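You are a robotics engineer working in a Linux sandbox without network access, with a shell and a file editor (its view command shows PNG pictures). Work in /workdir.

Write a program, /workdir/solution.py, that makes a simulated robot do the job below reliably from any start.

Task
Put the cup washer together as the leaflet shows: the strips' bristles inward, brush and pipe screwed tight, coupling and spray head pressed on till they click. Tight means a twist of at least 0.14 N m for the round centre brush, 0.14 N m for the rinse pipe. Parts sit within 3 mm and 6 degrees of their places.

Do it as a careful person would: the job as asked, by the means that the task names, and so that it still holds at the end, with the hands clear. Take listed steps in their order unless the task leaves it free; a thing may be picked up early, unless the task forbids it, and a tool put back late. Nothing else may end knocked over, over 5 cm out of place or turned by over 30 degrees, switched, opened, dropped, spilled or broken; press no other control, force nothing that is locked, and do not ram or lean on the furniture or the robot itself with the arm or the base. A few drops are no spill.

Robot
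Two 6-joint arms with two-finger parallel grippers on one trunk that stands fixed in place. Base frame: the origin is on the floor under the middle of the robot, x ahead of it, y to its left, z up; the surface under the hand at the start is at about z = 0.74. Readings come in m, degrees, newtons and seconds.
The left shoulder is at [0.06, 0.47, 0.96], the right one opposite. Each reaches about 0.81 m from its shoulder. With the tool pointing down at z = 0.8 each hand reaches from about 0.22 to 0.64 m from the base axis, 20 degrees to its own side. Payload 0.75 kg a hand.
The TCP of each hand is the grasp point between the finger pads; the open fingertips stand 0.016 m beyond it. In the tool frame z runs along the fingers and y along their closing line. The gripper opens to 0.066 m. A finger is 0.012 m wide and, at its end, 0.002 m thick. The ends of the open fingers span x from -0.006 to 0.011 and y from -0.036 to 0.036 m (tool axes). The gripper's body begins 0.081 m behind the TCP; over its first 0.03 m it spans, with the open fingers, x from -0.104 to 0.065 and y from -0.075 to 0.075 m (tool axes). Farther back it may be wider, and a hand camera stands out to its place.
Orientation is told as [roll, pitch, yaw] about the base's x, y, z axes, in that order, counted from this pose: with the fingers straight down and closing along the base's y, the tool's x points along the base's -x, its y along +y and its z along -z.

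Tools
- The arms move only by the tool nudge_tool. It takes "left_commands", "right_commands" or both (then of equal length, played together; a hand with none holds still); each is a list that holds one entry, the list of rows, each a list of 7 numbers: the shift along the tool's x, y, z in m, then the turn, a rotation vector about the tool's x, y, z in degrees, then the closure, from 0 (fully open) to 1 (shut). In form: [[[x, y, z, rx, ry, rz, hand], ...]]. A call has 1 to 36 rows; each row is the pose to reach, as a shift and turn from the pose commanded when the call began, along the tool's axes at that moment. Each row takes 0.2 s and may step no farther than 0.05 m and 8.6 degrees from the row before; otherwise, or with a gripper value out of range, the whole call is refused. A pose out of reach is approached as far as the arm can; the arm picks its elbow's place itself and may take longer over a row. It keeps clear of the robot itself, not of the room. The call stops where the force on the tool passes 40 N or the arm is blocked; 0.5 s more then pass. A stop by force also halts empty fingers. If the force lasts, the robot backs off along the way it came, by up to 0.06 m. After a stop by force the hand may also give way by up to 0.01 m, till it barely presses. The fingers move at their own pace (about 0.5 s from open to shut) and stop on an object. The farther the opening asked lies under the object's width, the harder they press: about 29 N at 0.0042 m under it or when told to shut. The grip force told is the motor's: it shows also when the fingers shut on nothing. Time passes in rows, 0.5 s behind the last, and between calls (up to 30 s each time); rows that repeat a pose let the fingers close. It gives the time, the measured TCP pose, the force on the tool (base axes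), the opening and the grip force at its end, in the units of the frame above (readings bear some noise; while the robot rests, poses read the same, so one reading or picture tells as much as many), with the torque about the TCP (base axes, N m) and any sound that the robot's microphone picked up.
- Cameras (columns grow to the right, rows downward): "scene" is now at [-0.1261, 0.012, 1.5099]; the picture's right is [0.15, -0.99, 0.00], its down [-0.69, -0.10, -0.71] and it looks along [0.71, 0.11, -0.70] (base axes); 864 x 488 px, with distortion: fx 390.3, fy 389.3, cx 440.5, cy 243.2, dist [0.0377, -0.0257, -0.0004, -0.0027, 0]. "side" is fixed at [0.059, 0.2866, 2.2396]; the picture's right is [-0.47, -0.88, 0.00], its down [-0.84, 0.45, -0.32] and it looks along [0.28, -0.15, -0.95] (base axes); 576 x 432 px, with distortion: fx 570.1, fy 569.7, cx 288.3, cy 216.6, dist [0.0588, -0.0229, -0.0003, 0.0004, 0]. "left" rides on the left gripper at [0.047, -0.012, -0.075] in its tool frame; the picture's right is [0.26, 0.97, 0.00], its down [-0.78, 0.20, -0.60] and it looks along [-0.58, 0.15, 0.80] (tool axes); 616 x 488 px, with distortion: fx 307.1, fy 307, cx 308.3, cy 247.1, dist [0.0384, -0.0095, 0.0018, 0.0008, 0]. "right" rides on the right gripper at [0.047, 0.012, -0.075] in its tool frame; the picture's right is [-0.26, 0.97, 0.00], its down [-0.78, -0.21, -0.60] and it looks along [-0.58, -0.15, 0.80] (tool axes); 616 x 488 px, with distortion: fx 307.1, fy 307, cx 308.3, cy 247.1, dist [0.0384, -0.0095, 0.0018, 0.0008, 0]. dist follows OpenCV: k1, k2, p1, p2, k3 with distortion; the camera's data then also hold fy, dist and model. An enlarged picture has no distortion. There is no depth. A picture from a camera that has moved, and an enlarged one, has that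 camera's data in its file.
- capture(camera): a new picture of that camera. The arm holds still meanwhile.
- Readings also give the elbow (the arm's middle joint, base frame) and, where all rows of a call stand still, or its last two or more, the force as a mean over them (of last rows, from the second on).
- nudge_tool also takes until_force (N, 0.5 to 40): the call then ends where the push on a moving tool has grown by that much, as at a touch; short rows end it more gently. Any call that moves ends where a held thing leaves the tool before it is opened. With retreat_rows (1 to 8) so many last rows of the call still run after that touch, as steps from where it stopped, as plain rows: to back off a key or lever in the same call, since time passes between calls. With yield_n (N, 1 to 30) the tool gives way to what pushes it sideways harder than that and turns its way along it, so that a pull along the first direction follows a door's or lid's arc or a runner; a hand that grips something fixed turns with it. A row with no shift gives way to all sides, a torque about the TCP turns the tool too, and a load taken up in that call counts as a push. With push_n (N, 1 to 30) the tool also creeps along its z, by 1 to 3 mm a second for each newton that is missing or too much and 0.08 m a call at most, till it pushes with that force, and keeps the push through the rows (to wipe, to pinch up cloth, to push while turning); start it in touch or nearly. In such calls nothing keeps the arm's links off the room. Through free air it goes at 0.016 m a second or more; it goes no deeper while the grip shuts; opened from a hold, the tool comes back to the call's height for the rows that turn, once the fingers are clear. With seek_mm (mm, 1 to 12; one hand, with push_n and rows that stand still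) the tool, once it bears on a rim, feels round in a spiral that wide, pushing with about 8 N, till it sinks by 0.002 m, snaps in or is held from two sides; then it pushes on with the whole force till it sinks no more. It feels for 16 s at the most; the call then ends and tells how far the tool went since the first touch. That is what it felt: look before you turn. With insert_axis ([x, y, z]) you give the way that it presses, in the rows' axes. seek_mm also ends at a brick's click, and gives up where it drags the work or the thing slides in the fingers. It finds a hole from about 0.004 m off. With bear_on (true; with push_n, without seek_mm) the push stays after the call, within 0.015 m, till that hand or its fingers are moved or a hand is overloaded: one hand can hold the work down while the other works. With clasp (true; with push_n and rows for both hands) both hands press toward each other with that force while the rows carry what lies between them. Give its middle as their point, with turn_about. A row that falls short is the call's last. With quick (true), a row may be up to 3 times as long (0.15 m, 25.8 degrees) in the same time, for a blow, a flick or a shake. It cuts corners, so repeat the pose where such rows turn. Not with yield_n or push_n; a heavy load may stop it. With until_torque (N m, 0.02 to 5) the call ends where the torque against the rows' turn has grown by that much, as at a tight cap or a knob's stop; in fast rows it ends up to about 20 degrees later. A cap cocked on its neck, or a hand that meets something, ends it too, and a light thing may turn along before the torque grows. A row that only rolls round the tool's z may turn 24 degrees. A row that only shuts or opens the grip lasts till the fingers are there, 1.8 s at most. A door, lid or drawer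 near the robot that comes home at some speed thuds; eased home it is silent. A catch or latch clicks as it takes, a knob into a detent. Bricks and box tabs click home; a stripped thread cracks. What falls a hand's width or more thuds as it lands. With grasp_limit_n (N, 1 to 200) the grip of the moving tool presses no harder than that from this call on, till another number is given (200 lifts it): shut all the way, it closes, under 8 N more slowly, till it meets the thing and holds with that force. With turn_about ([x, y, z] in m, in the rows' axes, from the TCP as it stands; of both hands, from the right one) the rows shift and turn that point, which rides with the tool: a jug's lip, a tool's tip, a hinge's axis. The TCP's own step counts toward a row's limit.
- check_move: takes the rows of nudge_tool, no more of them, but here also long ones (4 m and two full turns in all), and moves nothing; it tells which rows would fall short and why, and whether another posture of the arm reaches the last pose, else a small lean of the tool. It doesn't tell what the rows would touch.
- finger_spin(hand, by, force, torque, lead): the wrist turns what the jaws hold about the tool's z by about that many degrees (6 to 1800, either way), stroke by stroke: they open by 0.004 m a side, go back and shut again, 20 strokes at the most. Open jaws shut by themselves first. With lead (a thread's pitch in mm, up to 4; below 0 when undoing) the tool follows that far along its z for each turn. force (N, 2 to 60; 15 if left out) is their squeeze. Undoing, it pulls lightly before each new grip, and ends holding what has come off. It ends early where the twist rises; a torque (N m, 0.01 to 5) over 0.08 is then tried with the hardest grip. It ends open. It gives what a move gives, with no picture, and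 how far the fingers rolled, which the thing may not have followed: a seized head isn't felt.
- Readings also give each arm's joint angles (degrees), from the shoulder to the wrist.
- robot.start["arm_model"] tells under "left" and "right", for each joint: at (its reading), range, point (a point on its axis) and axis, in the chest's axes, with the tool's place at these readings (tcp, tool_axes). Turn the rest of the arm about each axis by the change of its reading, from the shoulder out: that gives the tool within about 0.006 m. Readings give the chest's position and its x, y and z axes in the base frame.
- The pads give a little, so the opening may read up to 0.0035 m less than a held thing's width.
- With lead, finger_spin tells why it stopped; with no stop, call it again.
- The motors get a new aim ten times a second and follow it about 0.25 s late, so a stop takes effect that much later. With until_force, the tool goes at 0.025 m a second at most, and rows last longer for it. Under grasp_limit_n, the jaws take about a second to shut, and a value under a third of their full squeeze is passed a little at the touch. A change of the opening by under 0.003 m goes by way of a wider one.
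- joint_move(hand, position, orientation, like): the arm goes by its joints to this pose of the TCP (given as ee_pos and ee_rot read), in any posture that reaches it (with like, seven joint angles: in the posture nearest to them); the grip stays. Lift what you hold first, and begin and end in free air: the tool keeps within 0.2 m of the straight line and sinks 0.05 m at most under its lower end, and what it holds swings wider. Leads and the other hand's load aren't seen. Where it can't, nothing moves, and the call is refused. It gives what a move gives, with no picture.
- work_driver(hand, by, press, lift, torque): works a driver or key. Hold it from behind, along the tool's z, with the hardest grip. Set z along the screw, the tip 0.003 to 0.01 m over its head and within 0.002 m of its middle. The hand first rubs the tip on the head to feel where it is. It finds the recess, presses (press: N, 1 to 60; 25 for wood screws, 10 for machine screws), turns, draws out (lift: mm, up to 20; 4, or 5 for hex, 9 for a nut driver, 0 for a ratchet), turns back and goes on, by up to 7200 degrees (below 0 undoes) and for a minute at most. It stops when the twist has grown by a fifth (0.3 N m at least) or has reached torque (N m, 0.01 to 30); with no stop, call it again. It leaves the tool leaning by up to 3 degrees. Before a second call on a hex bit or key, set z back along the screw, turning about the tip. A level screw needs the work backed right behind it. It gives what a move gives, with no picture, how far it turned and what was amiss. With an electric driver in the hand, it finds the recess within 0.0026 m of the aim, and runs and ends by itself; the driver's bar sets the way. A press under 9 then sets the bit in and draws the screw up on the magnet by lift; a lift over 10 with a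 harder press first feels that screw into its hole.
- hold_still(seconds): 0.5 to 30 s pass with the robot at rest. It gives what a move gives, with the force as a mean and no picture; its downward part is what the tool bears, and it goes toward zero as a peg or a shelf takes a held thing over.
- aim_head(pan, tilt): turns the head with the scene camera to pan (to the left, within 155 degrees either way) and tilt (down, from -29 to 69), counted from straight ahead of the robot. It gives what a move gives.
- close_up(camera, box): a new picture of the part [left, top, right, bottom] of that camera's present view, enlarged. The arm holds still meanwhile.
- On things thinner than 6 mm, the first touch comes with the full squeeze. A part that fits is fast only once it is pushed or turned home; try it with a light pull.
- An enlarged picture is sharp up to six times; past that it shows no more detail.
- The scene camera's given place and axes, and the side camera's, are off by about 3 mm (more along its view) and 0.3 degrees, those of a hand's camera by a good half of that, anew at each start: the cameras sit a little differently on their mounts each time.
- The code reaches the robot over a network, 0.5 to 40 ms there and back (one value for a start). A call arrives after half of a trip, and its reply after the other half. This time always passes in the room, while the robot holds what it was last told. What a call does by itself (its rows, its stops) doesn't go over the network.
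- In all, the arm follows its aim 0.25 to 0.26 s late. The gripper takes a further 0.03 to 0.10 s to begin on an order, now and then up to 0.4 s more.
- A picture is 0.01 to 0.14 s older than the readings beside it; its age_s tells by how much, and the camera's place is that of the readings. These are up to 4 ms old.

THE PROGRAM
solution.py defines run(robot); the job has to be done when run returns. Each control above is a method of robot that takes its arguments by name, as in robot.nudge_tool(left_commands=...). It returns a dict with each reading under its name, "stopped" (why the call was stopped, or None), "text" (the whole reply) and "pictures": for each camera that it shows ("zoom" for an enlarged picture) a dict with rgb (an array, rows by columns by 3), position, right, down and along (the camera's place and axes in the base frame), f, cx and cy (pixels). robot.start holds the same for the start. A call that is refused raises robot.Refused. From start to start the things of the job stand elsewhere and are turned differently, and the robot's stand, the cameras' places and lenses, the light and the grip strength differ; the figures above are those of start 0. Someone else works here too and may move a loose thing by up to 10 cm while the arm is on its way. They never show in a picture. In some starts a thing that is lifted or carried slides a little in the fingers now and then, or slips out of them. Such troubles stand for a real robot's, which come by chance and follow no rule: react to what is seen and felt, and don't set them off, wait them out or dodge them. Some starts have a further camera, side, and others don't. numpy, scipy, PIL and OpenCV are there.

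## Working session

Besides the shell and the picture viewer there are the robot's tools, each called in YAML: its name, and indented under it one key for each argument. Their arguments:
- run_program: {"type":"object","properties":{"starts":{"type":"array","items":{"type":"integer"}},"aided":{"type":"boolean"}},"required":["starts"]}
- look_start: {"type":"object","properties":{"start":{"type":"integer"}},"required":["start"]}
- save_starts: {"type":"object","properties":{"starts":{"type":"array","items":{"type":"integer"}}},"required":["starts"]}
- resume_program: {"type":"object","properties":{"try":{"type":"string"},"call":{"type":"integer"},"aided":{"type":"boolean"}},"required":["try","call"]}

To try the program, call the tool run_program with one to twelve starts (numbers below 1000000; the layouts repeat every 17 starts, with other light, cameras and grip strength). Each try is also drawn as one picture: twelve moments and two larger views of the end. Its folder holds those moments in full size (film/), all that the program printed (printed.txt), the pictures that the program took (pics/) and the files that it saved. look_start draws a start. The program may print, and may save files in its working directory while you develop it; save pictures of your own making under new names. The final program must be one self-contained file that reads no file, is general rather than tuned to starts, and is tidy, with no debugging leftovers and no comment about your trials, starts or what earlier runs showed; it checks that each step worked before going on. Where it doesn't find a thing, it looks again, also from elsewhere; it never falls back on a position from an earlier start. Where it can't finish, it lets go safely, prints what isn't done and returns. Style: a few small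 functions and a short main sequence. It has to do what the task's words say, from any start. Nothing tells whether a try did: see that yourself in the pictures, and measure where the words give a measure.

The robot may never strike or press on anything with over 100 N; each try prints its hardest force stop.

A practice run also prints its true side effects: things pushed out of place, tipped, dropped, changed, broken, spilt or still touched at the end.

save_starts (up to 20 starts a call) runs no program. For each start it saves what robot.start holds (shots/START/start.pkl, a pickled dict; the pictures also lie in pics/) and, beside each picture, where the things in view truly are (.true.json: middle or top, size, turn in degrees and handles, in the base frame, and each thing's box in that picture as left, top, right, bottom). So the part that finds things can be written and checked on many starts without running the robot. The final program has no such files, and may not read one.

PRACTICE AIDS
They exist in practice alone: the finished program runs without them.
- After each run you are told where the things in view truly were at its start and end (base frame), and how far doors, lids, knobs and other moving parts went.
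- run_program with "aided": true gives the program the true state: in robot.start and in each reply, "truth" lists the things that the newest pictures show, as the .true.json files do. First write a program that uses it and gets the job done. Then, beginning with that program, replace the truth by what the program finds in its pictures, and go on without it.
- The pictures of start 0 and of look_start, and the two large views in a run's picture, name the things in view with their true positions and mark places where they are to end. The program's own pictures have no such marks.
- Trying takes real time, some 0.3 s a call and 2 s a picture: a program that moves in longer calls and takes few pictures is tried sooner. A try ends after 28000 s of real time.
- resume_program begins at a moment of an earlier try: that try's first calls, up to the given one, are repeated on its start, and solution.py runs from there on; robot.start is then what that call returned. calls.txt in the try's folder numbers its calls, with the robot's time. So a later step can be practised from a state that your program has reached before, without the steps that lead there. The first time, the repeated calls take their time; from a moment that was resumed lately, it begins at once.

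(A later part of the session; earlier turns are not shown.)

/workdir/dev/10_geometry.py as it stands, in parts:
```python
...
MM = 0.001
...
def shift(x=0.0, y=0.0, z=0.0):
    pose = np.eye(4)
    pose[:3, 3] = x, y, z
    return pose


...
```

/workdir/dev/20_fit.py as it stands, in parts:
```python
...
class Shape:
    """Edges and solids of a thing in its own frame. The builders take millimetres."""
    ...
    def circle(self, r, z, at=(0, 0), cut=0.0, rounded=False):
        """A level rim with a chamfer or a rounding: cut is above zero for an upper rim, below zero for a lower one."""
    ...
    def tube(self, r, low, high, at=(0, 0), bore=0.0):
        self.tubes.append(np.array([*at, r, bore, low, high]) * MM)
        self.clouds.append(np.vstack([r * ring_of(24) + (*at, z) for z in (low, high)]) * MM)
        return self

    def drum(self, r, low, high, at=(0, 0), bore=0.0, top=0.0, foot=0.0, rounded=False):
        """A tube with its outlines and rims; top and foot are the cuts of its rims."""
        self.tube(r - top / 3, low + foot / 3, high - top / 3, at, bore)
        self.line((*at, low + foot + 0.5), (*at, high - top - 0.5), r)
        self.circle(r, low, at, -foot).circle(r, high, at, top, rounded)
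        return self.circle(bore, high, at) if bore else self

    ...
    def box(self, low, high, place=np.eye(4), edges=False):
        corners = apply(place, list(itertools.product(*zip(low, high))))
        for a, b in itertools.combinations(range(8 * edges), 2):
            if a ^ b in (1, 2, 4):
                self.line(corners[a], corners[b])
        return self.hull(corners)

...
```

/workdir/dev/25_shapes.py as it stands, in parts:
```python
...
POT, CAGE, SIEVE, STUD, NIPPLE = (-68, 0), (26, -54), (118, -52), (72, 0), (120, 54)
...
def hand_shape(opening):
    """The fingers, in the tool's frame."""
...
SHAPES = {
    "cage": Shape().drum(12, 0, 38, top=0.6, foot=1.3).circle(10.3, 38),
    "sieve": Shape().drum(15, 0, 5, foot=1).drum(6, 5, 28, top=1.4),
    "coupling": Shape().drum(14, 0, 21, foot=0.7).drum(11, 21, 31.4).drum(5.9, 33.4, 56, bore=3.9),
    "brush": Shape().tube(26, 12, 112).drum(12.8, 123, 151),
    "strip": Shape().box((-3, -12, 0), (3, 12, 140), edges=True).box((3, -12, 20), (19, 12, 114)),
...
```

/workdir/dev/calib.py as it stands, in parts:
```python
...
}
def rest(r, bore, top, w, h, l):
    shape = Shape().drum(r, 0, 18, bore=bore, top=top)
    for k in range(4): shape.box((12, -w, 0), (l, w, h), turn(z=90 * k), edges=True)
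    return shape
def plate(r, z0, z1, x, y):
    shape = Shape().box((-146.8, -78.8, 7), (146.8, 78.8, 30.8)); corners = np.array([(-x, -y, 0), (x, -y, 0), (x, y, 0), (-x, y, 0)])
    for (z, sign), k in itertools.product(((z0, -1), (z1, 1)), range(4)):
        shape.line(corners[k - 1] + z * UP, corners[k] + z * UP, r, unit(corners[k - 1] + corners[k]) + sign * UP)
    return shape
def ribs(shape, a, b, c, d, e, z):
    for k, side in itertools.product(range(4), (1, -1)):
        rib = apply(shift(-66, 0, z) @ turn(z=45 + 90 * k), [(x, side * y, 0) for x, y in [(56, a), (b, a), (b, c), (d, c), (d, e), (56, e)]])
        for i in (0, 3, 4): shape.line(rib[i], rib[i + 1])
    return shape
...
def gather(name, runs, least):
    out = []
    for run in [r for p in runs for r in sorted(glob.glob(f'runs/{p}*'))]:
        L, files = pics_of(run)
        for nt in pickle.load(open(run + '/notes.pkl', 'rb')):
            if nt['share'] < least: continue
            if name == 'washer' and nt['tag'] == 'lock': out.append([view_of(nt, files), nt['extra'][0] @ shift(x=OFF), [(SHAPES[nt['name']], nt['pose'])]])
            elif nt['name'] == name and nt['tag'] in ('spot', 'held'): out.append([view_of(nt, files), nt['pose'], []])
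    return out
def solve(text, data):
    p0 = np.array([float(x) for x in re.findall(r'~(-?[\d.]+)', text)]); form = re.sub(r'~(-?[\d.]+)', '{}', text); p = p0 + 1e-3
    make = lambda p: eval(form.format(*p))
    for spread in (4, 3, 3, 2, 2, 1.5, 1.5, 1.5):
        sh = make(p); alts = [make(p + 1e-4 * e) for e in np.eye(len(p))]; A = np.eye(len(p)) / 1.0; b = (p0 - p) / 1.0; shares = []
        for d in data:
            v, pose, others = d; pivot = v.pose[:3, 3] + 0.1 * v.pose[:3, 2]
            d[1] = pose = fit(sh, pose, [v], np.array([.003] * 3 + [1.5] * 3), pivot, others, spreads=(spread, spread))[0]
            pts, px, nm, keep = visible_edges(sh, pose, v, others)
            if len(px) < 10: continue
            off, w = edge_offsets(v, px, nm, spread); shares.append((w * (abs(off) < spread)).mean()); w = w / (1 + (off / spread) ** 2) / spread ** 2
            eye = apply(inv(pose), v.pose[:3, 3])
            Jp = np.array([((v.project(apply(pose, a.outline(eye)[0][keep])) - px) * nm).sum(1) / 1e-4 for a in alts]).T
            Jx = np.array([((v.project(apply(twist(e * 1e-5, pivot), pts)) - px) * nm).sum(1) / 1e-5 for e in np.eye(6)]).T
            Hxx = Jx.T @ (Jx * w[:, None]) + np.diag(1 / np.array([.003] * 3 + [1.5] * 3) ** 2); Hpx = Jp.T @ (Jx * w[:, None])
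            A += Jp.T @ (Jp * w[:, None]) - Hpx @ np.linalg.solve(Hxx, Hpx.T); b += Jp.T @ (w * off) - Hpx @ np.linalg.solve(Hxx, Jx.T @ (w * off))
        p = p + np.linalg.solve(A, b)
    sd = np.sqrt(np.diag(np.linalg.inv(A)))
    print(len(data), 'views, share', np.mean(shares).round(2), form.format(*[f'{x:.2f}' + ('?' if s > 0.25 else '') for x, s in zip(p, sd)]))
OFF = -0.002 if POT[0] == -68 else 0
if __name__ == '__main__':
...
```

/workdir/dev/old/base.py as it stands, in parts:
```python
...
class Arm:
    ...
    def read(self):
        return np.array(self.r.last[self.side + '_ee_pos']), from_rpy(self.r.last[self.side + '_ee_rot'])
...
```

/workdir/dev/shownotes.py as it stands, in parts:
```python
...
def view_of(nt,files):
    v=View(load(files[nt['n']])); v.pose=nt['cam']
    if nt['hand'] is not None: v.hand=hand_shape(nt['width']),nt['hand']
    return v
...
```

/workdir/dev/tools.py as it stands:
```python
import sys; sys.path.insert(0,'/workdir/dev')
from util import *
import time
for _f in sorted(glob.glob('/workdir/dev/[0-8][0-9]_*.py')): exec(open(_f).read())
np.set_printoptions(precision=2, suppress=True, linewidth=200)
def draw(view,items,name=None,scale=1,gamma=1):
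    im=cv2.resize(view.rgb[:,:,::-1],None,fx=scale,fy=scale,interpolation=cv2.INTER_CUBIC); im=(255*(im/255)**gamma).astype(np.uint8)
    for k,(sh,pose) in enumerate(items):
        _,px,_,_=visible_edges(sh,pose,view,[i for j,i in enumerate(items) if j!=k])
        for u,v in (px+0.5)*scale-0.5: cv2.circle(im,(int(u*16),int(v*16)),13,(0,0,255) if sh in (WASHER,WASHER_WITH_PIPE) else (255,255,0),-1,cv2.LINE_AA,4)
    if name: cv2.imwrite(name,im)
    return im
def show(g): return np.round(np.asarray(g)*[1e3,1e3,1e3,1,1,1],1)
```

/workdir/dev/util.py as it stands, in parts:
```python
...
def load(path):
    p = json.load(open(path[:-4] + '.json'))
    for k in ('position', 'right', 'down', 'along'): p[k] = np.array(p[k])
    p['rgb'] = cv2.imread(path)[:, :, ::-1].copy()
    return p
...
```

run_program:
  starts: [1,9]
  aided: true

```text
start 1: the program ran to its end; ended at 449 s after 260 calls; force stops 0; side effects: none; picture: runs/014_start1/film.png
truly, at the start (base frame, m): blue cup washer middle [0.44, -0.056, 0.817], turned -84.0 degrees; brush strip middle [0.614, 0.339, 0.826], turned -80.0 degrees; brush strip middle [0.624, 0.288, 0.826], turned -80.0 degrees; brush strip middle [0.633, 0.237, 0.826], turned -80.0 degrees; brush strip middle [0.643, 0.186, 0.826], turned -80.0 degrees; grey pot ring middle [0.474, 0.212, 0.757], turned 122.0 degrees; drain sieve middle [0.309, -0.129, 0.754], turned -173.0 degrees; orange tablet cage middle [0.324, 0.194, 0.759], turned 43.0 degrees; white valve sleeve middle [0.282, -0.215, 0.753], turned -107.0 degrees; green cup rest middle [0.333, -0.328, 0.749], turned 82.0 degrees; round centre brush middle [0.513, -0.31, 0.831], turned 105.0 degrees; brass hose coupling middle [0.301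, 0.049, 0.768], turned 174.0 degrees; rinse pipe middle [0.536, -0.397, 0.818], turned 105.0 degrees; yellow spray head middle [0.575, -0.174, 0.751], turned -175.0 degrees; peg holder middle [0.524, -0.35, 0.755], turned -75.0 degrees; mustard dip middle [0.365, -0.54, 0.751], turned -93.0 degrees
truly, at the end (base frame, m): blue cup washer middle [0.438, -0.057, 0.817], turned -84.0 degrees; brush strip middle [0.614, 0.339, 0.826], turned -80.0 degrees; brush strip middle [0.624, 0.288, 0.826], turned -80.0 degrees; brush strip middle [0.633, 0.237, 0.826], turned -80.0 degrees; brush strip middle [0.643, 0.186, 0.826], turned -80.0 degrees; grey pot ring middle [0.474, 0.212, 0.757], turned 122.0 degrees; drain sieve middle [0.309, -0.129, 0.754], turned -173.0 degrees; orange tablet cage middle [0.324, 0.194, 0.759], turned 43.0 degrees; white valve sleeve middle [0.446, -0.13, 0.821], turned -129.0 degrees; green cup rest middle [0.446, -0.131, 0.843], turned 6.0 degrees; round centre brush middle [0.512, -0.31, 0.831], turned 105.0 degrees; brass hose coupling middle [0.301, 0.049, 0.768], turned 174.0 degrees; rinse pipe middle [0.445, -0.131, 0.849], turned 140.0 degrees; yellow spray head middle [0.445, -0.131, 0.908], turned -144.0 degrees; mustard dip middle [0.365, -0.54, 0.751], turned -93.0 degrees; herb dip middle [0.365, -0.635, 0.751], turned -89.0 degrees
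6 -0.2] in seat [-1.1  2.4 84. ] [ 0.1 -0.6]
171  entered [ 0.4  0.8 -0.5  0.4 -0.3  0.1] [-0.9 -0.5  3.8]
172  nudged [ 0.1  0.3 -0.9  0.3 -0.3  0.1] [-0.2 -0.2  0.3]
174  held 0.77 [-0.1 -0.1  0.1 -0.   0.1  0.1] lock 0.79 far 0.89 both 0.73 [ 1.3  1.1 -1.   0.7 -0.3] in seat [ 1.2 -0.2 80.9] [-0.1  0.3]
182  entered [ 1.6 -0.  -1.2  0.2 -0.3 -0.2] [ 1.  -0.1  4.6]
183  nudged [ 1.4 -0.4 -1.3  0.2 -0.3 -0.2] [ 0.5 -0.1  2.7]
185  held 0.78 [-0.  -0.   0.   0.  -0.   0.1] lock 0.77 far 0.84 both 0.81 [ 0.9  0.8 -1.1  0.6 -0.2] in seat [ 0.3 -1.  80.6] [-0.2  0.1]
192  entered [ 0.2  0.7 -4.6  0.   0.   0.1] [1.5 1.  0.4]
193  down [-0.4  0.7  2.7  0.2 -0.1  0.2] [-2.  -0.5  3.6]
194  held 0.71 [ 0.   0.   0.2  0.2 -0.3  0.1] lock 0.73 far 0.79 both 0.83 [ 0.8  0.7 -1.3 -0.  -0. ] in seat [ 0.9 -0.1  2.1] [-0.6 -0.2]
   TRUE green cup rest xy [74.4  0.2] foot 94 tilt 0 yaw 90.0
head right tilt 10 [31. 58. 54. -5. 59. 29.] [42. 29. 76. -1. 65.  6.]
204  spot head 0.82 [ 6.9  4.  -0.3 -0.  -0.  -0. ]
208  spot head 0.79 [ 0.2  0.  -0.7 -0.  -0.  -0. ]
211  width 0.023 0.024
216  held 0.8 [-0.1 -0.2  0.3 -0.1 -0.5 -0. ] lock 0.62 far 0.9 both 0.89 [ 0.3  0.1 -0.2  0.   0. ] in seat [ 2.7 -0.7 22.4] [-0.5 -0.5]
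220  held 0.81 [-0.1 -0.1  0.1 -0.  -0.4  0. ] lock 0.64 far 0.89 both 0.9 [ 0.2  0.1 -0.3 -0.1  0.3] in seat [ 0.1  0.2 13.2] [-0.2 -0.1]
226  entered [-0.4 -0.8 -4.1  0.  -0.2  0.2] [-0.2 -0.1 -1. ]
227  down [-0.  -0.2  0.2 -0.  -0.1  0.1] [ 0.  -0.2 -0.5]
228  pressed 8 [ 0.1 -0.3 -1.7 -0.1  0.1  0.1] [1.3 2.  2. ] 
229  pressed 14 [ 0.7 -0.1 -3.3 -0.1  0.1  0.1] [-1.  -0.3  9.3] heard: snap
230  pressed 20 [ 0.7  0.  -3.4 -0.1 -0.   0.1] [ 0.7  0.6 17.9] 
231  pressed 26 [ 0.9  0.2 -4.1 -0.1 -0.   0.1] [ 2.5  1.4 20.3] 
232  pressed 32 [  0.1  -0.4 -10.8  -0.3   0.3   0.1] [ 2.7  2.3 20.5] 
   TRUE yellow spray head xy [74.3 -0.8] foot 157 tilt 0 yaw -60.0
240  pressed 8 [ 1.   0.1  1.8 -0.2 -0.2  0.1] [-1.   0.2  5.2] 
241  pressed 14 [ 1.   0.1  1.7 -0.1 -0.3  0.1] [ 1.6  2.5 12.2] 
242  pressed 20 [ 1.1  0.4  1.7 -0.  -0.4 -0. ] [ 1.  -0.8 17.5] 
243  pressed 26 [ 1.   0.5  0.3 -0.1 -0.3 -0. ] [ 1.4 -0.4 20.8] 
244  pressed 32 [ 0.5  0.2 -8.1 -0.6  0.2 -0. ] [ 3.   3.5 19.7] 
   TRUE yellow spray head xy [74.3 -0.8] foot 157 tilt 0 yaw -60.0
252  held 0.59 [-0.6 -0.2 -2.2 -0.  -0.5 -0. ] lock 0.64 far 0.88 both 0.91 [ 1.4  0.6 -2.4 -0.2  0.4] in seat [ 0.6  0.2 -2.9] [-0.  -0.5]
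   TRUE yellow spray head xy [74.3 -0.8] foot 157 tilt 0 yaw -60.0

start 9: the program ran to its end; ended at 441 s after 283 calls; force stops 0; side effects: none; picture: runs/014_start9/film.png
truly, at the start (base frame, m): blue cup washer middle [0.448, 0.07, 0.817], turned -86.0 degrees; brush strip middle [0.458, 0.432, 0.826], turned -92.0 degrees; brush strip middle [0.455, 0.38, 0.826], turned -92.0 degrees; brush strip middle [0.453, 0.328, 0.826], turned -92.0 degrees; brush strip middle [0.451, 0.276, 0.826], turned -92.0 degrees; grey pot ring middle [0.326, 0.32, 0.757], turned 79.0 degrees; drain sieve middle [0.292, 0.022, 0.754], turned 173.0 degrees; orange tablet cage middle [0.605, 0.063, 0.759], turned 145.0 degrees; white valve sleeve middle [0.384, -0.314, 0.753], turned -55.0 degrees; green cup rest middle [0.345, -0.174, 0.749], turned -28.0 degrees; round centre brush middle [0.479, -0.209, 0.831], turned 90.0 degrees; brass hose coupling middle [0.294, 0.177, 0.768], turned -14.0 degrees; rinse pipe middle [0.479, -0.299, 0.818], turned 90.0 degrees; yellow spray head middle [0.323, -0.288, 0.751], turned -87.0 degrees; peg holder middle [0.479, -0.251, 0.755], turned -90.0 degrees; brush strip holder middle [0.46, 0.354, 0.757], turned -92.0 degrees
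truly, at the end (base frame, m): blue cup washer middle [0.447, 0.07, 0.817], turned -86.0 degrees; brush strip middle [0.458, 0.432, 0.826], turned -92.0 degrees; brush strip middle [0.455, 0.38, 0.826], turned -92.0 degrees; brush strip middle [0.453, 0.328, 0.826], turned -92.0 degrees; brush strip middle [0.451, 0.276, 0.826], turned -92.0 degrees; grey pot ring middle [0.326, 0.32, 0.757], turned 79.0 degrees; drain sieve middle [0.292, 0.022, 0.754], turned 173.0 degrees; orange tablet cage middle [0.605, 0.063, 0.759], turned 145.0 degrees; white valve sleeve middle [0.384, -0.314, 0.753], turned -55.0 degrees; green cup rest middle [0.345, -0.174, 0.749], turned -28.0 degrees; round centre brush middle [0.442, 0.136, 0.856], turned -146.0 degrees; brass hose coupling middle [0.51, -0.045, 0.808], turned -115.0 degrees; rinse pipe middle [0.479, -0.299, 0.818], turned 90.0 degrees; yellow spray head middle [0.323, -0.288, 0.751], turned -87.0 degrees; herb dip middle [0.315, -0.535, 0.751], turned -89.0 degrees; mustard dip middle [0.315, -0.44, 0.751], turned -93.0 degrees
-0.7]
193  nudged [-1.5 -0.7 -2.5  0.1 -0.1  0.3] [2.  1.7 0.8]
195  held 0.72 [0.  0.4 0.  0.2 0.  0. ] lock 0.95 far 0.76 both 0.54 [-0.   0.1  0.  -1.1  0.2] in seat [-1.1 -0.  14. ] [ 0.6 -0.3]
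204  entered [-0.3  1.   1.4  0.6 -0.3  0.2] [ 0.2 -1.  -0.3]
205  nudged [-0.5  1.2  1.2  0.7 -0.4  0.2] [ 0.1 -0.5  3.4]
207  held 0.74 [-0.3  0.8  0.   0.3  0.1  0. ] lock 0.93 far 0.74 both 0.66 [-0.1 -0.   0.1 -1.3  0.2] in seat [0.2 0.6 9.7] [-0.1  0.3]
215  entered [ 0.7  0.5  1.6  0.5 -0.3  0.1] [-1.7 -2.8  0.2]
216  nudged [ 0.5  0.2  1.5  0.3 -0.7  0.4] [-0.7 -2.4  2.7]
218  held 0.78 [ 0.6  0.3  0.1  0.2 -0.3 -0. ] lock 0.93 far 0.77 both 0.62 [-0.   0.1 -0.  -1.3  0.3] in seat [-1.3  3.  10.6] [ 0.  -0.2]
227  entered [-0.1 -0.1 -1.1  0.4 -0.4  0.2] [0.2 0.1 0.3]
228  nudged [-0.8 -1.3 -5.3 -0.1 -0.3  0.2] [1.7 1.6 0.3]
229  down [ 0.  -0.5  0.8  0.2 -0.3 -0.1] [ 1.3  2.4 -2.2]
230  held 0.72 [-0.7 -1.2 -0.  -0.4  0.3  0. ] lock 0.9 far 0.75 both 0.62 [-0.   0.1  0.1 -1.3  0.3] in seat [-0.2 -1.   0.4] [-0.1  0.2]
   TRUE round centre brush xy [-66.1   0.6] foot 46 tilt 0 yaw -45.0
screw left [-41.06  33.2   66.13  -0.    80.67  44.82]
239  spot brush 0.52 [ 0.5 -4.8  0.8 -1.5  0.2  0. ]
241  spot brush 0.49 [-1.3  0.9  1.6  0.8  0.4 -0. ]
244  width 0.0251 0.026000000000000002
246  stroke 300 [ 0.1  1.1 -0.9  0.8  0.8 60. ] 0.0251 [ 1.3 -2.1  0. ] [0.42, -0.05, 0.06] 
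   TRUE round centre brush xy [-66.2  -0.4] foot 44 tilt 0 yaw 15.0
254  stroke 300 [ 0.1  1.3 -2.2  0.7  0.8 60. ] 0.0251 [ 1.4 -2.   0.7] [0.46, -0.03, 0.05] 
   TRUE round centre brush xy [-66.2  -0.4] foot 43 tilt 0 yaw 75.0
262  stroke 300 [ 0.3  1.2 -4.5  0.6  0.7 60.2] 0.0251 [ 0.8 -1.8  0.3] [0.41, -0.04, 0.05] 
   TRUE round centre brush xy [-66.2  -0.4] foot 41 tilt 0 yaw 134.0
270  stroke 185 [ -1.3   3.5  -6.4   2.2   1.5 174.6] 0.0251 [-0.6  0.9 -0.3] [-0.07, -0.33, -0.3] stopped in row 24 (left hand): the torque grew by the amount asked; the commanded pose is now the measured one
   TRUE round centre brush xy [-66.2  -0.4] foot 40 tilt 0 yaw -51.0
272  more 185.5 0.0251 [-1.4 -0.1  0.2] [0.05, -0.34, 0.26] 
273  more 187.1 0.0251 [-1.6  0.4 -0.6] [0.09, -0.24, 0.27] 
274  more 189.2 0.0251 [-0.5  0.2  0. ] [0.05, -0.16, 0.27] 
275  more 193.2 0.0251 [ 0.1 -0.4  0.4] [0.06, 0.0, 0.29] 
276  more 201.5 0.0247 [-0.8  1.9  1.2] [0.12, -0.2, 0.3] 
277  more 217.0 0.0247 [-0.6 -0.4  0.1] [-0.03, -0.17, 0.44] 
   TRUE round centre brush xy [-66.2  -0.4] foot 40 tilt 0 yaw -60.0
```

```bash
cd /workdir
sed -n '3,48p' runs/014_start1/printed.txt | cut -c1-175; echo; sed -n '3,34p' runs/014_start9/printed.txt | cut -c1-175
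```

```text
pipe right tilt 10 [ 8. 26. 93.  2. 51. -8.] [41. 31. 77. -1. 62.  5.]
13  spot pipe 0.84 [ 9.1  3.6 -0.7  0.1  0.2  0. ]
16  spot pipe 0.84 [ 0.2  0.1 -0.1 -0.   0.1 -0. ]
20  width 0.0128 0.014
25  held 0.87 [ 2.   0.5  0.3  0.4 -0.7 -0. ] lock 0.67 far 0.67 both 0.67 [-0.1  0.   1.2  0.2 -0.3] in seat [-1.9  2.1 17.8] [ 0.5 -1.2]
31  held 0.87 [-0.   0.1  0.2  0.  -0.1 -0. ] lock 0.69 far 0.68 both 0.64 [-0.4 -0.2  1.4  0.1 -0.1] in seat [2.  0.1 9.1] [ 0.1 -0. ]
37  entered [ 0.2 -0.5 -3.7  0.2 -0.3  0.1] [ 1.4 -0.5 -0.9]
38  nudged [ 0.1 -1.5 -5.8  0.3 -0.4  0. ] [2.3 1.2 2.6]
39  down [ 0.  -0.   0.3  0.2 -0.3  0. ] [ 0.1 -0.2 -3.1]
40  held 0.85 [-0.2 -0.2  0.1 -0.2  0.1  0. ] lock 0.69 far 0.69 both 0.63 [-0.5 -0.2  1.4  0.1 -0.1] in seat [1.3 0.2 0.3] [-0.1 -0.2]
   TRUE rinse pipe xy [74.4  0.2] foot 52 tilt 0 yaw -148.0
screw right [ 41.1   38.37  64.2   -0.    77.43 124.23]
50  spot pipe 0.84 [-5.5 -4.7 -1.2 -0.3  0.1 -0. ]
54  spot pipe 0.76 [-0.1  0.3 -0.3 -0.  -0.1  0. ]
58  width 0.0128 0.014
60  stroke 300 [-0.5 -2.6 -1.4 -0.4  1.1 60.2] 0.0128 [-2.3 -3.3  0.5] [0.0, -0.13, 0.07] 
   TRUE rinse pipe xy [74.4  0.2] foot 50 tilt 0 yaw -87.0
69  stroke 300 [-0.3 -1.  -4.  -0.4  0.5 60.2] 0.0128 [ 1.1 -1.5  0.3] [-0.16, 0.05, 0.09] 
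   TRUE rinse pipe xy [74.3 -0.8] foot 49 tilt 0 yaw -26.0
77  stroke 300 [-0.3 -0.2 -6.5 -0.3  0.3 60.4] 0.0128 [ 1.6 -0.8  0.2] [0.04, -0.14, 0.09] 
   TRUE rinse pipe xy [74.3 -0.8] foot 47 tilt 0 yaw 35.0
84  stroke 190 [ -0.4  -0.4  -7.2  -0.3   0.8 169.7] 0.0128 [-0.4 -1.2 -0.5] [0.04, -0.07, -0.05] stopped in row 25 (right hand): the torque grew by the amount asked; the comm
   TRUE rinse pipe xy [74.3 -0.8] foot 46 tilt 0 yaw -135.0
86  more 190.9 0.0128 [-0.1  1.4  0.4] [-0.03, -0.05, 0.23] 
87  more 193.2 0.0128 [ 0.   0.6 -0.1] [0.02, -0.02, 0.2] 
88  more 195.0 0.0128 [0.2 0.5 0.3] [-0.02, -0.03, 0.2] 
89  more 199.3 0.0128 [0.  0.3 0. ] [0.01, 0.05, 0.14] 
90  more 207.3 0.0128 [ 0.3 -0.7  1. ] [0.01, 0.02, 0.09] 
91  more 223.1 0.0128 [-0.7 -0.1  0.1] [0.0, -0.05, 0.19] 
   TRUE rinse pipe xy [74.3 -0.8] foot 46 tilt 0 yaw -136.0
sleeve right tilt 40 [  29.   35.  113.   40.   61. -148.] [  27.   47.   70.   41.   75. -115.]
100  spot sleeve 0.61 [ 3.2  4.9 -0.4  0.   0.2  0. ]
104  spot sleeve 0.6 [-0.2  0.2 -0.   0.   0.1 -0. ]
106  width 0.0221 0.024
111  held 0.73 [ 0.1  0.7  0.6  1.   1.  -0. ] lock 0.88 far 0.94 both 0.65 [-0.2  0.3 -0.6 -0.8 -0.4] in seat [ -2.    7.  117.7] [0.8 0. ]
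115  held 0.74 [ 1.  -1.1 -0.2 -0.   0.2 -0. ] lock 0.81 far 0.89 both 0.8 [-0.3  0.2 -0.9 -0.9 -0.5] in seat [  1.4  -1.  107.2] [-0.6  0.8]
118  entered [-0.  -0.1 -2.2  0.1 -0.1 -0. ] [-1.2 -0.8  0.5]
119  nudged [-0.2 -0.8 -4.4 -0.3 -0.2 -0.1] [-0.2  0.2 -0.2]
120  down [ 0.9  2.3  2.4  0.2 -0.3  0. ] [ 0.2 -0.6  0.7]
121  held 0.7 [ 0.1 -0.4  0.1 -0.3  0.1  0. ] lock 0.66 far 0.53 both 0.95 [-0.3  0.8 -0.2 -0.4 -0.2] in seat [-0.3  0.7  1.5] [ 0.1 -0.4]
   TRUE white valve sleeve xy [73.4  0.3] foot 68 tilt 0 yaw -45.0
rest right tilt 10 [  22.   21.  129.   17.   34. -120.] [ 41.  34.  81.   2.  55. -11.]
131  spot rest 0.75 [ 9.2  2.3  0.7 -0.   0.   0.7]
135  spot rest 0.75 [ 0.1  0.1 -0.5 -0.   0.   0.1]
137  width 0.0243 0.026000000000000002
142  held 0.84 [ 0.8  2.  -0.3 -0.1  0.2 -1.4] lock 0.81 far 0.94 both 0.87 [ 1.3  1.  -1.8  0.3 -0. ] in seat [-3.1  1.5 92.3] [-0.1 -0.1]

coupling left tilt 30 [ -64.   37.  102.   28.   62. -143.] [-50.  63.  41.   6.  47. -13.]
13  spot coupling 0.68 [ 2.8 -1.   1.5  0.  -0.  -0. ]
15  spot coupling 0.72 [-0.4 -0.6  0.4 -0.  -0.  -0. ]
19  width 0.0266 0.028
24  held 0.72 [-1.3  2.4 -0.3  0.7  1.2 -0. ] lock 0.71 far 0.63 both 0.59 [ 1.9 -1.2 -1.5 -0.7 -0.9] in seat [-0.2 -0.6 26.6] [-0.1 -0.3]
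29  held 0.74 [-0.3  0.4  0.1  0.1  0.4  0. ] lock 0.68 far 0.64 both 0.5 [ 1.6 -1.  -1.4 -0.4 -0.6] in seat [-0.3 -0.2 18.9] [0.8 0.7]
35  entered [-0.  -0.1 -0.6 -0.2 -0.1  0. ] [-2.5  3.1 -0.9]
36  nudged [-0.7  0.6 -1.4  0.1  0.2  0.1] [-0.1 -0.9 -0.2]
38  held 0.76 [-0.2  0.1  0.1  0.1  0.2 -0. ] lock 0.7 far 0.64 both 0.51 [ 1.3 -0.8 -1.3 -0.3 -0.6] in seat [-0.6  0.1 18. ] [ 0.2 -0.1]
41  entered [ 1.2 -1.7  2.2 -0.6 -0.4 -0. ] [-2.2  1.9  0.4]
42  nudged [ 0.4 -0.2  1.6 -0.3 -0.   0.1] [-1.5  2.3 -0.4]
44  held 0.77 [-0.   0.1 -0.   0.1  0.1 -0. ] lock 0.7 far 0.65 both 0.49 [ 1.8 -1.  -1.3 -0.3 -0.4] in seat [-0.2  0.1 16.5] [0.3 0.3]
53  entered [ 1.4 -2.2  2.9 -0.7 -0.5 -0.1] [-1.  -0.2 -0.8]
54  nudged [ 0.9 -1.9  2.8 -0.5 -0.3 -0. ] [-2.7  3.8  1.5]
56  held 0.77 [-0.  0.  0. -0.  0.  0.] lock 0.71 far 0.7 both 0.57 [ 1.9 -1.1 -1.3 -0.4 -0.6] in seat [-0.6  1.4 16.1] [ 0.1 -0.2]
65  entered [ 0.4 -0.9 -0.9 -0.1 -0.1  0. ] [ 1.9 -1.7  0.4]
66  nudged [-0.2  0.2 -4.  -0.1 -0.   0.1] [ 4.  -3.7  0.6]
67  down [ 0.6 -1.1  4.4 -0.3 -0.1  0. ] [-2.4  2.8  0.2]
68  pressed 8 [ 0.2 -0.2  1.6 -0.3  0.  -0. ] [ 4.  -4.   0.7] 
69  pressed 14 [ 0.7 -0.2 -1.  -0.7  0.1 -0.1] [ 4.6 -5.9  9. ] heard: snap
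70  pressed 20 [ 0.9 -0.4 -1.1 -0.7  0.1 -0.1] [-3.4  3.9 15.3] 
71  pressed 26 [ 1.  -0.3 -1.2 -0.8  0.1 -0.2] [ 0.   1.4 23.3] 
72  pressed 32 [ 1.  -0.1 -1.5 -0.8  0.1 -0.1] [ 3.2 -2.6 23.6] 
   TRUE brass hose coupling xy [119.   53.8] foot 40 tilt 0 yaw -29.0
80  pressed 8 [ 0.7 -0.8  2.  -0.2 -0.4 -0.2] [ 3.6 -4.1  3.8] 
81  pressed 14 [ 0.8 -0.7  2.  -0.2 -0.4 -0.2] [ 1.5 -1.2  9.2] 
82  pressed 20 [ 0.9 -0.7  2.  -0.3 -0.5 -0.1] [-0.3 -0.1 13.7] 
83  pressed 26 [ 0.9 -0.5  1.9 -0.6 -0.8 -0.1] [ 2.8 -1.6 19.5] 
84  pressed 32 [ 0.4  0.2 -1.4 -0.7 -0.8 -0.3] [ 4.1 -5.5 24.2] 
   TRUE brass hose coupling xy [120.   53.8] foot 40 tilt 0 yaw -29.0
92  held 0.73 [ 1.6 -1.3 -0.6  1.1  0.6 -0. ] lock 0.69 far 0.6 both 0.47 [ 2.5 -1.5 -2.3 -0.4 -0.7] in seat [-0.5 -1.1 -0.9] [0.9 1. ]
   TRUE brass hose coupling xy [119.1  54.8] foot 40 tilt 0 yaw -29.0
```

```bash
cd /workdir; python3 - <<'E'
import pickle,glob,numpy as np
for run in sorted(glob.glob('runs/0*')):
    try: L=pickle.load(open(run+'/log.pkl','rb'))
    except Exception: continue
    g=[max(r.get(s+'_grasp_force',0) for _,_,r in L) for s in('left','right')]
    if max(g)>5: print(run,g)
L=pickle.load(open('runs/014_start1/log.pkl','rb'))
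for n in range(58,93):
    name,kw,r=L[n]
    if name=='nudge_tool' and 'right_commands' in kw: print(n,len(kw['right_commands'][0]),r['right_joint angles'][-1],r['right_moment'][2],r['right_gripper_width'],end=' | ')
E
python3 - <<'E'
s=open('/workdir/dev/calib.py').read()
a=s.index("T = {"); b=s.index("def rest(")
s=s[:a]+'''T = {
'cage': 'Shape().drum(12, 0, 38, top=~0.6, foot=~1.3).circle(~10.3, 38)',
'sieve': 'Shape().drum(15, 0, ~5, foot=~1).drum(~6, 5, 28, top=~1.4)',
'coupling': 'Shape().drum(~14, 0, ~21, foot=~0.7).drum(~11, ~21.2, ~31.4).drum(~5.9, ~33.4, 56, bore=~3.9)',
'brush': 'Shape().tube(26, 12, 112).drum(~12.8, ~123, 151)',
'pipe': 'Shape().drum(~13, 0, ~20).drum(~7, 20, 125, top=~1.3)',
'sleeve': 'Shape().drum(~12, 0, 26, bore=~7.4)',
'head': 'Shape().drum(~12, 0, 22, top=~6, foot=~0.5, rounded=True)',
'rest': 'rest(~12.8, ~8.2, ~0.5, ~3.7, ~6, ~45.2)',
'ring': 'Shape().drum(~68.5, 0, 34, bore=~47.5, top=~4, foot=~0.5, rounded=True)',
'washer': """(plate(3.5, ~9.5, ~28.5, ~-142.5, ~146.5, ~76.5).drum(~64.3, 32, 154, (-66, 0), ~60.2).drum(~16, 32, ~46, (~27, ~-54), ~13.4).drum(~19, 32, ~40.8, (~119, ~-52), ~16.5)
 .drum(~13, 32, ~44, (S := (~74, 0))).drum(~4.7, 44, ~58, S, top=~1.2).drum(~13, 32, ~38, (N := (~121, ~54))).drum(~7.5, 38, ~58, N, top=~1.3)
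 .ribs(~13.2, ~48.5, ~9.5, ~46.5, ~16, ~152))""",
}
'''+s[b:]
s=s.replace("def plate(r, z0, z1, x, y):","def plate(r, z0, z1, x0, x, y):").replace("[(-x, -y, 0), (x, -y, 0), (x, y, 0), (-x, y, 0)]","[(x0, -y, 0), (x, -y, 0), (x, y, 0), (x0, y, 0)]").replace("box((-146.8, -78.8, 7), (146.8, 78.8, 30.8))","box((x0 - 2.3, -78.8, 7), (x + 2.3, 78.8, 30.8))")
s=s.replace("""            if name == 'washer' and nt['tag'] == 'lock': out.append([view_of(nt, files), nt['extra'][0] @ shift(x=OFF), [(SHAPES[nt['name']], nt['pose'])]])
            elif nt['name'] == name and nt['tag'] in ('spot', 'held'): out.append([view_of(nt, files), nt['pose'], []])""","""            hand = [(hand_shape(nt['extra'][3]), nt['extra'][2])] if nt['tag'] in ('far', 'both') else []
            if name == 'washer' and nt['tag'] in ('lock', 'far'): out.append([view_of(nt, files), nt['extra'][0] @ shift(x=OFF), [(SHAPES[nt['name']], nt['pose'])] + hand + [(SHAPES['pipe'], nt['extra'][0] @ shift(STUD[0] * MM, 0, 0.046))] * nt.get('pipe', 0)])
            elif nt['name'] == name and nt['tag'] in ('spot', 'held', 'both'): out.append([view_of(nt, files), nt['pose'], hand])""")
s=s.replace("    return out\n","    return out[::1 + len(out) // 70]\n")
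open('/workdir/dev/calib.py','w').write(s)
E
echo; python3 dev/calib.py coupling,brush,pipe,sleeve,head,rest,washer 011 012 013 014;  python3 dev/shownotes.py 014_start9 3 25 30 93 196 208 231 | tail -1; grep -n "^[0-9]*  held" runs/014_start9/printed.txt | cut -c1-8 | tr '\n' ' '
```

```text
runs/003_start0 [23.1, 0.2]
runs/005_start0 [29.6, 0.1]
runs/010_start10 [28.5, 28.8]
runs/010_start6 [23.2, 23.4]
runs/011_start1 [0.2, 28.8]
runs/012_start9 [33.6, 33.9]
runs/013_start1 [0.2, 28.7]
runs/013_start9 [33.7, 33.6]
runs/014_start1 [0.2, 28.7]
runs/014_start9 [33.6, 33.4]
58 3 -150.4 0.05 0.0128 | 59 36 141.2 0.06 0.0128 | 60 1 149.2 0.07 0.0128 | 62 3 149.3 0.01 0.0218 | 63 36 -141.7 0.0 0.0218 | 64 4 -150.2 0.0 0.0218 | 65 4 -150.2 0.01 0.0218 | 66 4 -150.4 0.01 0.0218 | 67 3 -150.4 -0.02 0.0128 | 68 36 141.3 0.06 0.0128 | 69 1 149.4 0.09 0.0128 | 71 3 149.7 0.03 0.0218 | 72 36 -141.7 -0.03 0.0218 | 73 4 -150.3 -0.01 0.0218 | 74 4 -150.3 -0.02 0.0218 | 75 3 -150.3 0.02 0.0128 | 76 36 140.9 0.07 0.0128 | 77 1 149.2 0.09 0.0128 | 79 3 149.4 0.05 0.0218 | 80 36 -141.8 -0.05 0.0218 | 81 4 -150.2 -0.03 0.0218 | 82 4 -150.5 -0.02 0.0218 | 83 3 -150.4 0.0 0.0128 | 84 36 39.9 -0.05 0.0128 | 86 3 40.5 0.23 0.0128 | 87 3 42.8 0.2 0.0128 | 88 3 44.6 0.2 0.0128 | 89 3 48.9 0.14 0.0128 | 90 3 56.9 0.09 0.0128 | 91 4 72.7 0.19 0.0128 | 
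coupling 35 views, share 0.81 Shape().drum(13.98, 0, 21.88, foot=0.45).drum(11.02, 22.94, 31.89).drum(5.75, 33.75, 56, bore=3.90)
brush 37 views, share 0.75 Shape().tube(26, 12, 112).drum(13.27, 122.54, 151)
pipe 17 views, share 0.89 Shape().drum(12.73, 0, 21.96).drum(6.98, 20, 125, top=1.45)
sleeve 18 views, share 0.76 Shape().drum(12.21, 0, 26, bore=7.83)
head 18 views, share 0.79 Shape().drum(12.03, 0, 22, top=7.24, foot=0.01, rounded=True)
rest 26 views, share 0.83 rest(12.78, 8.48, 0.08, 3.41, 6.53, 45.64)
washer 7:24  he 8:29  he 11:38  h 14:44  h 17:56  h 33:92  h 39:113   40:119   41:123   44:132   47:141   50:150   53:160   56:172   59:183   62:195   65:207   68:218   72:230   Traceback (most recent call last):
  File "/workdir/dev/calib.py", line 64, in <module>
    for name in sys.argv[1].split(','): print(name, end=' '); solve(T[name], gather(name, sys.argv[2:], 0.6 if name == 'washer' else 0.4))
                                                              ~~~~~^^^^^^^^^^^^^^^^^^^^^^^^^^^^^^^^^^^^^^^^^^^^^^^^^^^^^^^^^^^^^^^^^^^^^^^
  File "/workdir/dev/calib.py", line 55, in solve
    Jp = np.array([((v.project(apply(pose, a.outline(eye)[0][keep])) - px) * nm).sum(1) / 1e-4 for a in alts]).T
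                                           ~~~~~~~~~~~~~~~~~^^^^^^
IndexError: boolean index did not match indexed array along axis 0; size of axis is 1822 but size of corresponding boolean axis is 1830
```

```bash
cd /workdir
python3 - <<'E'
s=open('/workdir/dev/calib.py').read()
s=s.replace("        sh = make(p); alts","        while any(len(make(p + 1e-4 * e).samples) != len(make(p).samples) for e in np.eye(len(p))): p = p + 3e-3 * np.random.randn(len(p))\n        sh = make(p); alts")
open('/workdir/dev/calib.py','w').write(s)
E
python3 dev/calib.py washer 011 012 013 014;  python3 dev/shownotes.py 014_start9 3 29 92 113 119 207 230 && echo ok
```

```text
washer 52 views, share 0.82 (plate(3.5, 8.57?, 27.01, -146.00?, 147.35, 77.50).drum(65.01, 32, 154, (-66, 0), 60.87).drum(14.78, 32, 43.21, (28.61, -54.60), 14.01).drum(18.95, 32, 40.17, (120.96, -53.35), 16.11)
 .drum(12.89, 32, 43.86, (S := (76.20, 0))).drum(3.74, 44, 55.11, S, top=0.38).drum(12.99, 32, 37.83, (N := (123.06, 55.19))).drum(7.08, 38, 56.65, N, top=0.53)
 .ribs(12.89, 48.50?, 9.50?, 47.66, 16.07, 151.88))
ok
```

View /workdir/view/a.png

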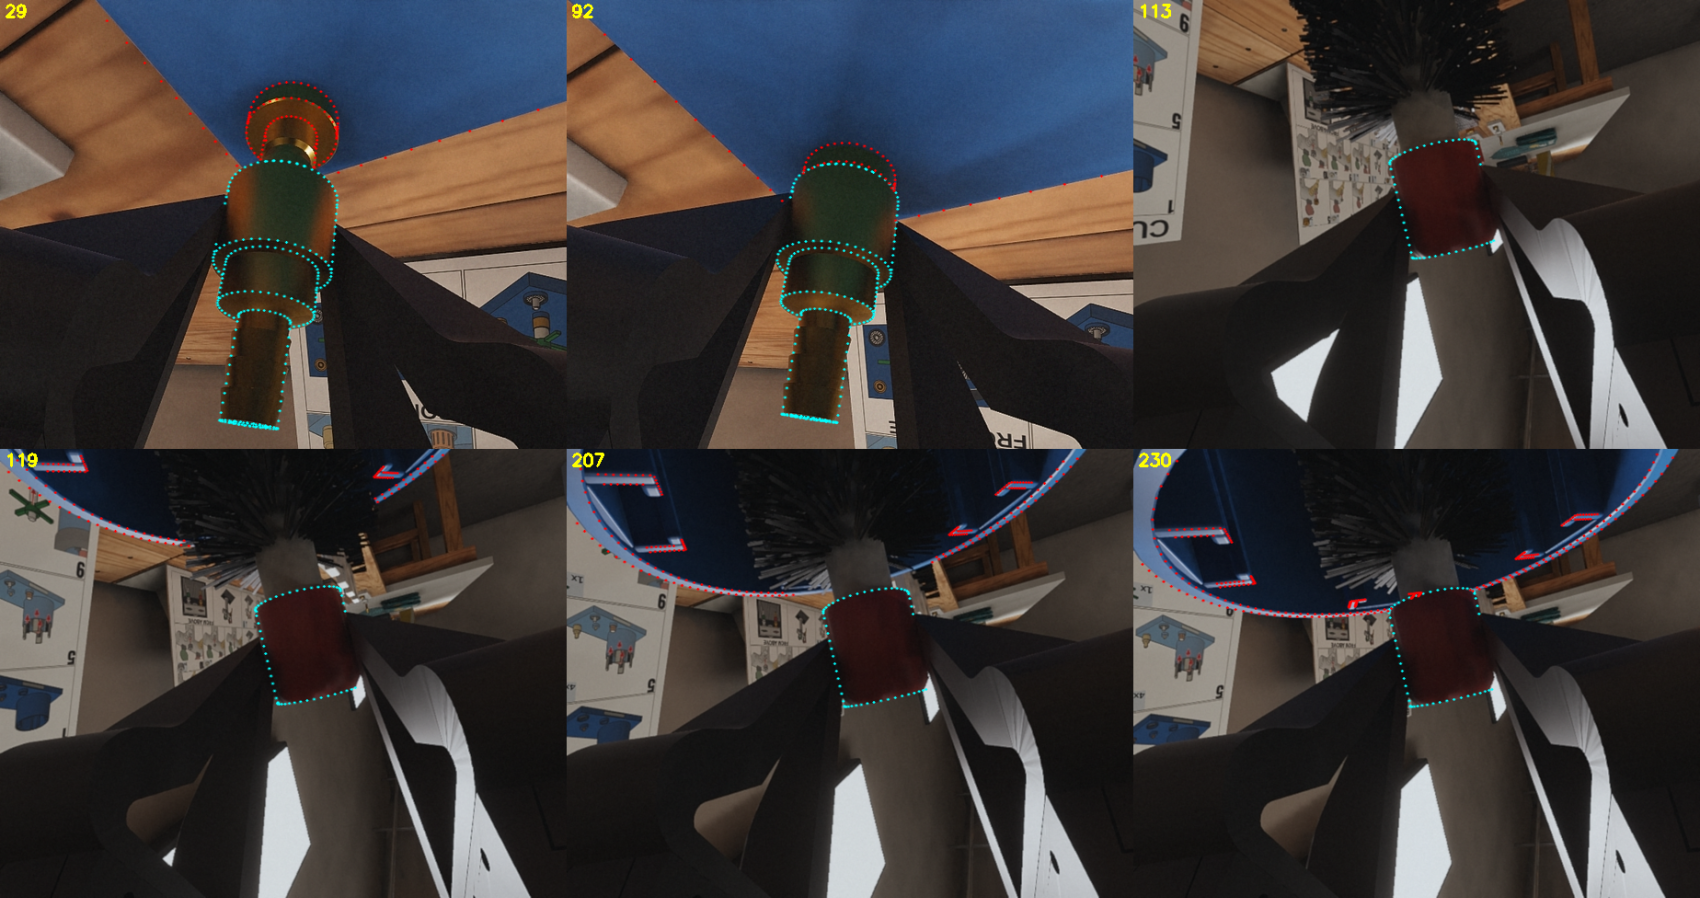

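```bash
cd /workdir; python3 - <<'E'
s=open('/workdir/dev/calib.py').read()
a=s.index("'washer': "); b=s.index("}\ndef rest(")
s=s[:a]+''''washer': """(plate(~3.5, ~9, ~27.5, -148, 148, 80).drum(~64.2, (Z := ~32), 154, (-66, 0), ~60.1).drum(~16, Z, ~46, (~27, ~-54), ~13.2).drum(~19, Z, ~40.3, (~118.3, ~-52.3), ~16.1)
 .drum(~13, Z, ~44, (S := (74, 0))).drum(~4.7, 44, ~58, S, top=1).drum(~13, Z, ~38, (N := (~120.3, ~54.3))).drum(~7.2, 38, ~58, N, top=1)
 .ribs(~12.9, ~48.5, ~9.5, ~47, ~16, ~152))""",
'''+s[b:]
s=s.replace("    shape = Shape().box((x0 - 2.3","    x0, x, y = x0 + r, x - r, y - r\n    shape = Shape().box((x0 - 2.3").replace("OFF = -0.002 if POT[0] == -68 else 0","OFF = 0")
open('/workdir/dev/calib.py','w').write(s)
E
python3 dev/calib.py washer 011 012 013 014;  python3 dev/shownotes.py 014_start9 3 30 114 208 && cp view/a.png view/b.png && python3 dev/shownotes.py 014_start1 3 32 116 175 && python3 -c "
import cv2,numpy as np
cv2.imwrite('view/a.png',np.vstack([cv2.imread('view/b.png'),cv2.imread('view/a.png')]))" && echo ok
```

```text
washer 52 views, share 0.82 (plate(4.68?, 8.98?, 27.71, -148, 148, 80).drum(64.10, (Z := 33.39), 154, (-66, 0), 60.00).drum(14.62, Z, 44.73, (27.09, -53.81), 13.72).drum(18.88, Z, 41.40, (118.54, -52.93), 16.36)
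 .drum(12.72, Z, 45.24, (S := (74, 0))).drum(4.06, 44, 57.35, S, top=1).drum(12.96, Z, 38.76, (N := (120.46, 54.74))).drum(7.03, 38, 57.33, N, top=1)
 .ribs(12.63, 48.50?, 9.50?, 47.00, 15.78, 151.91))
ok
```

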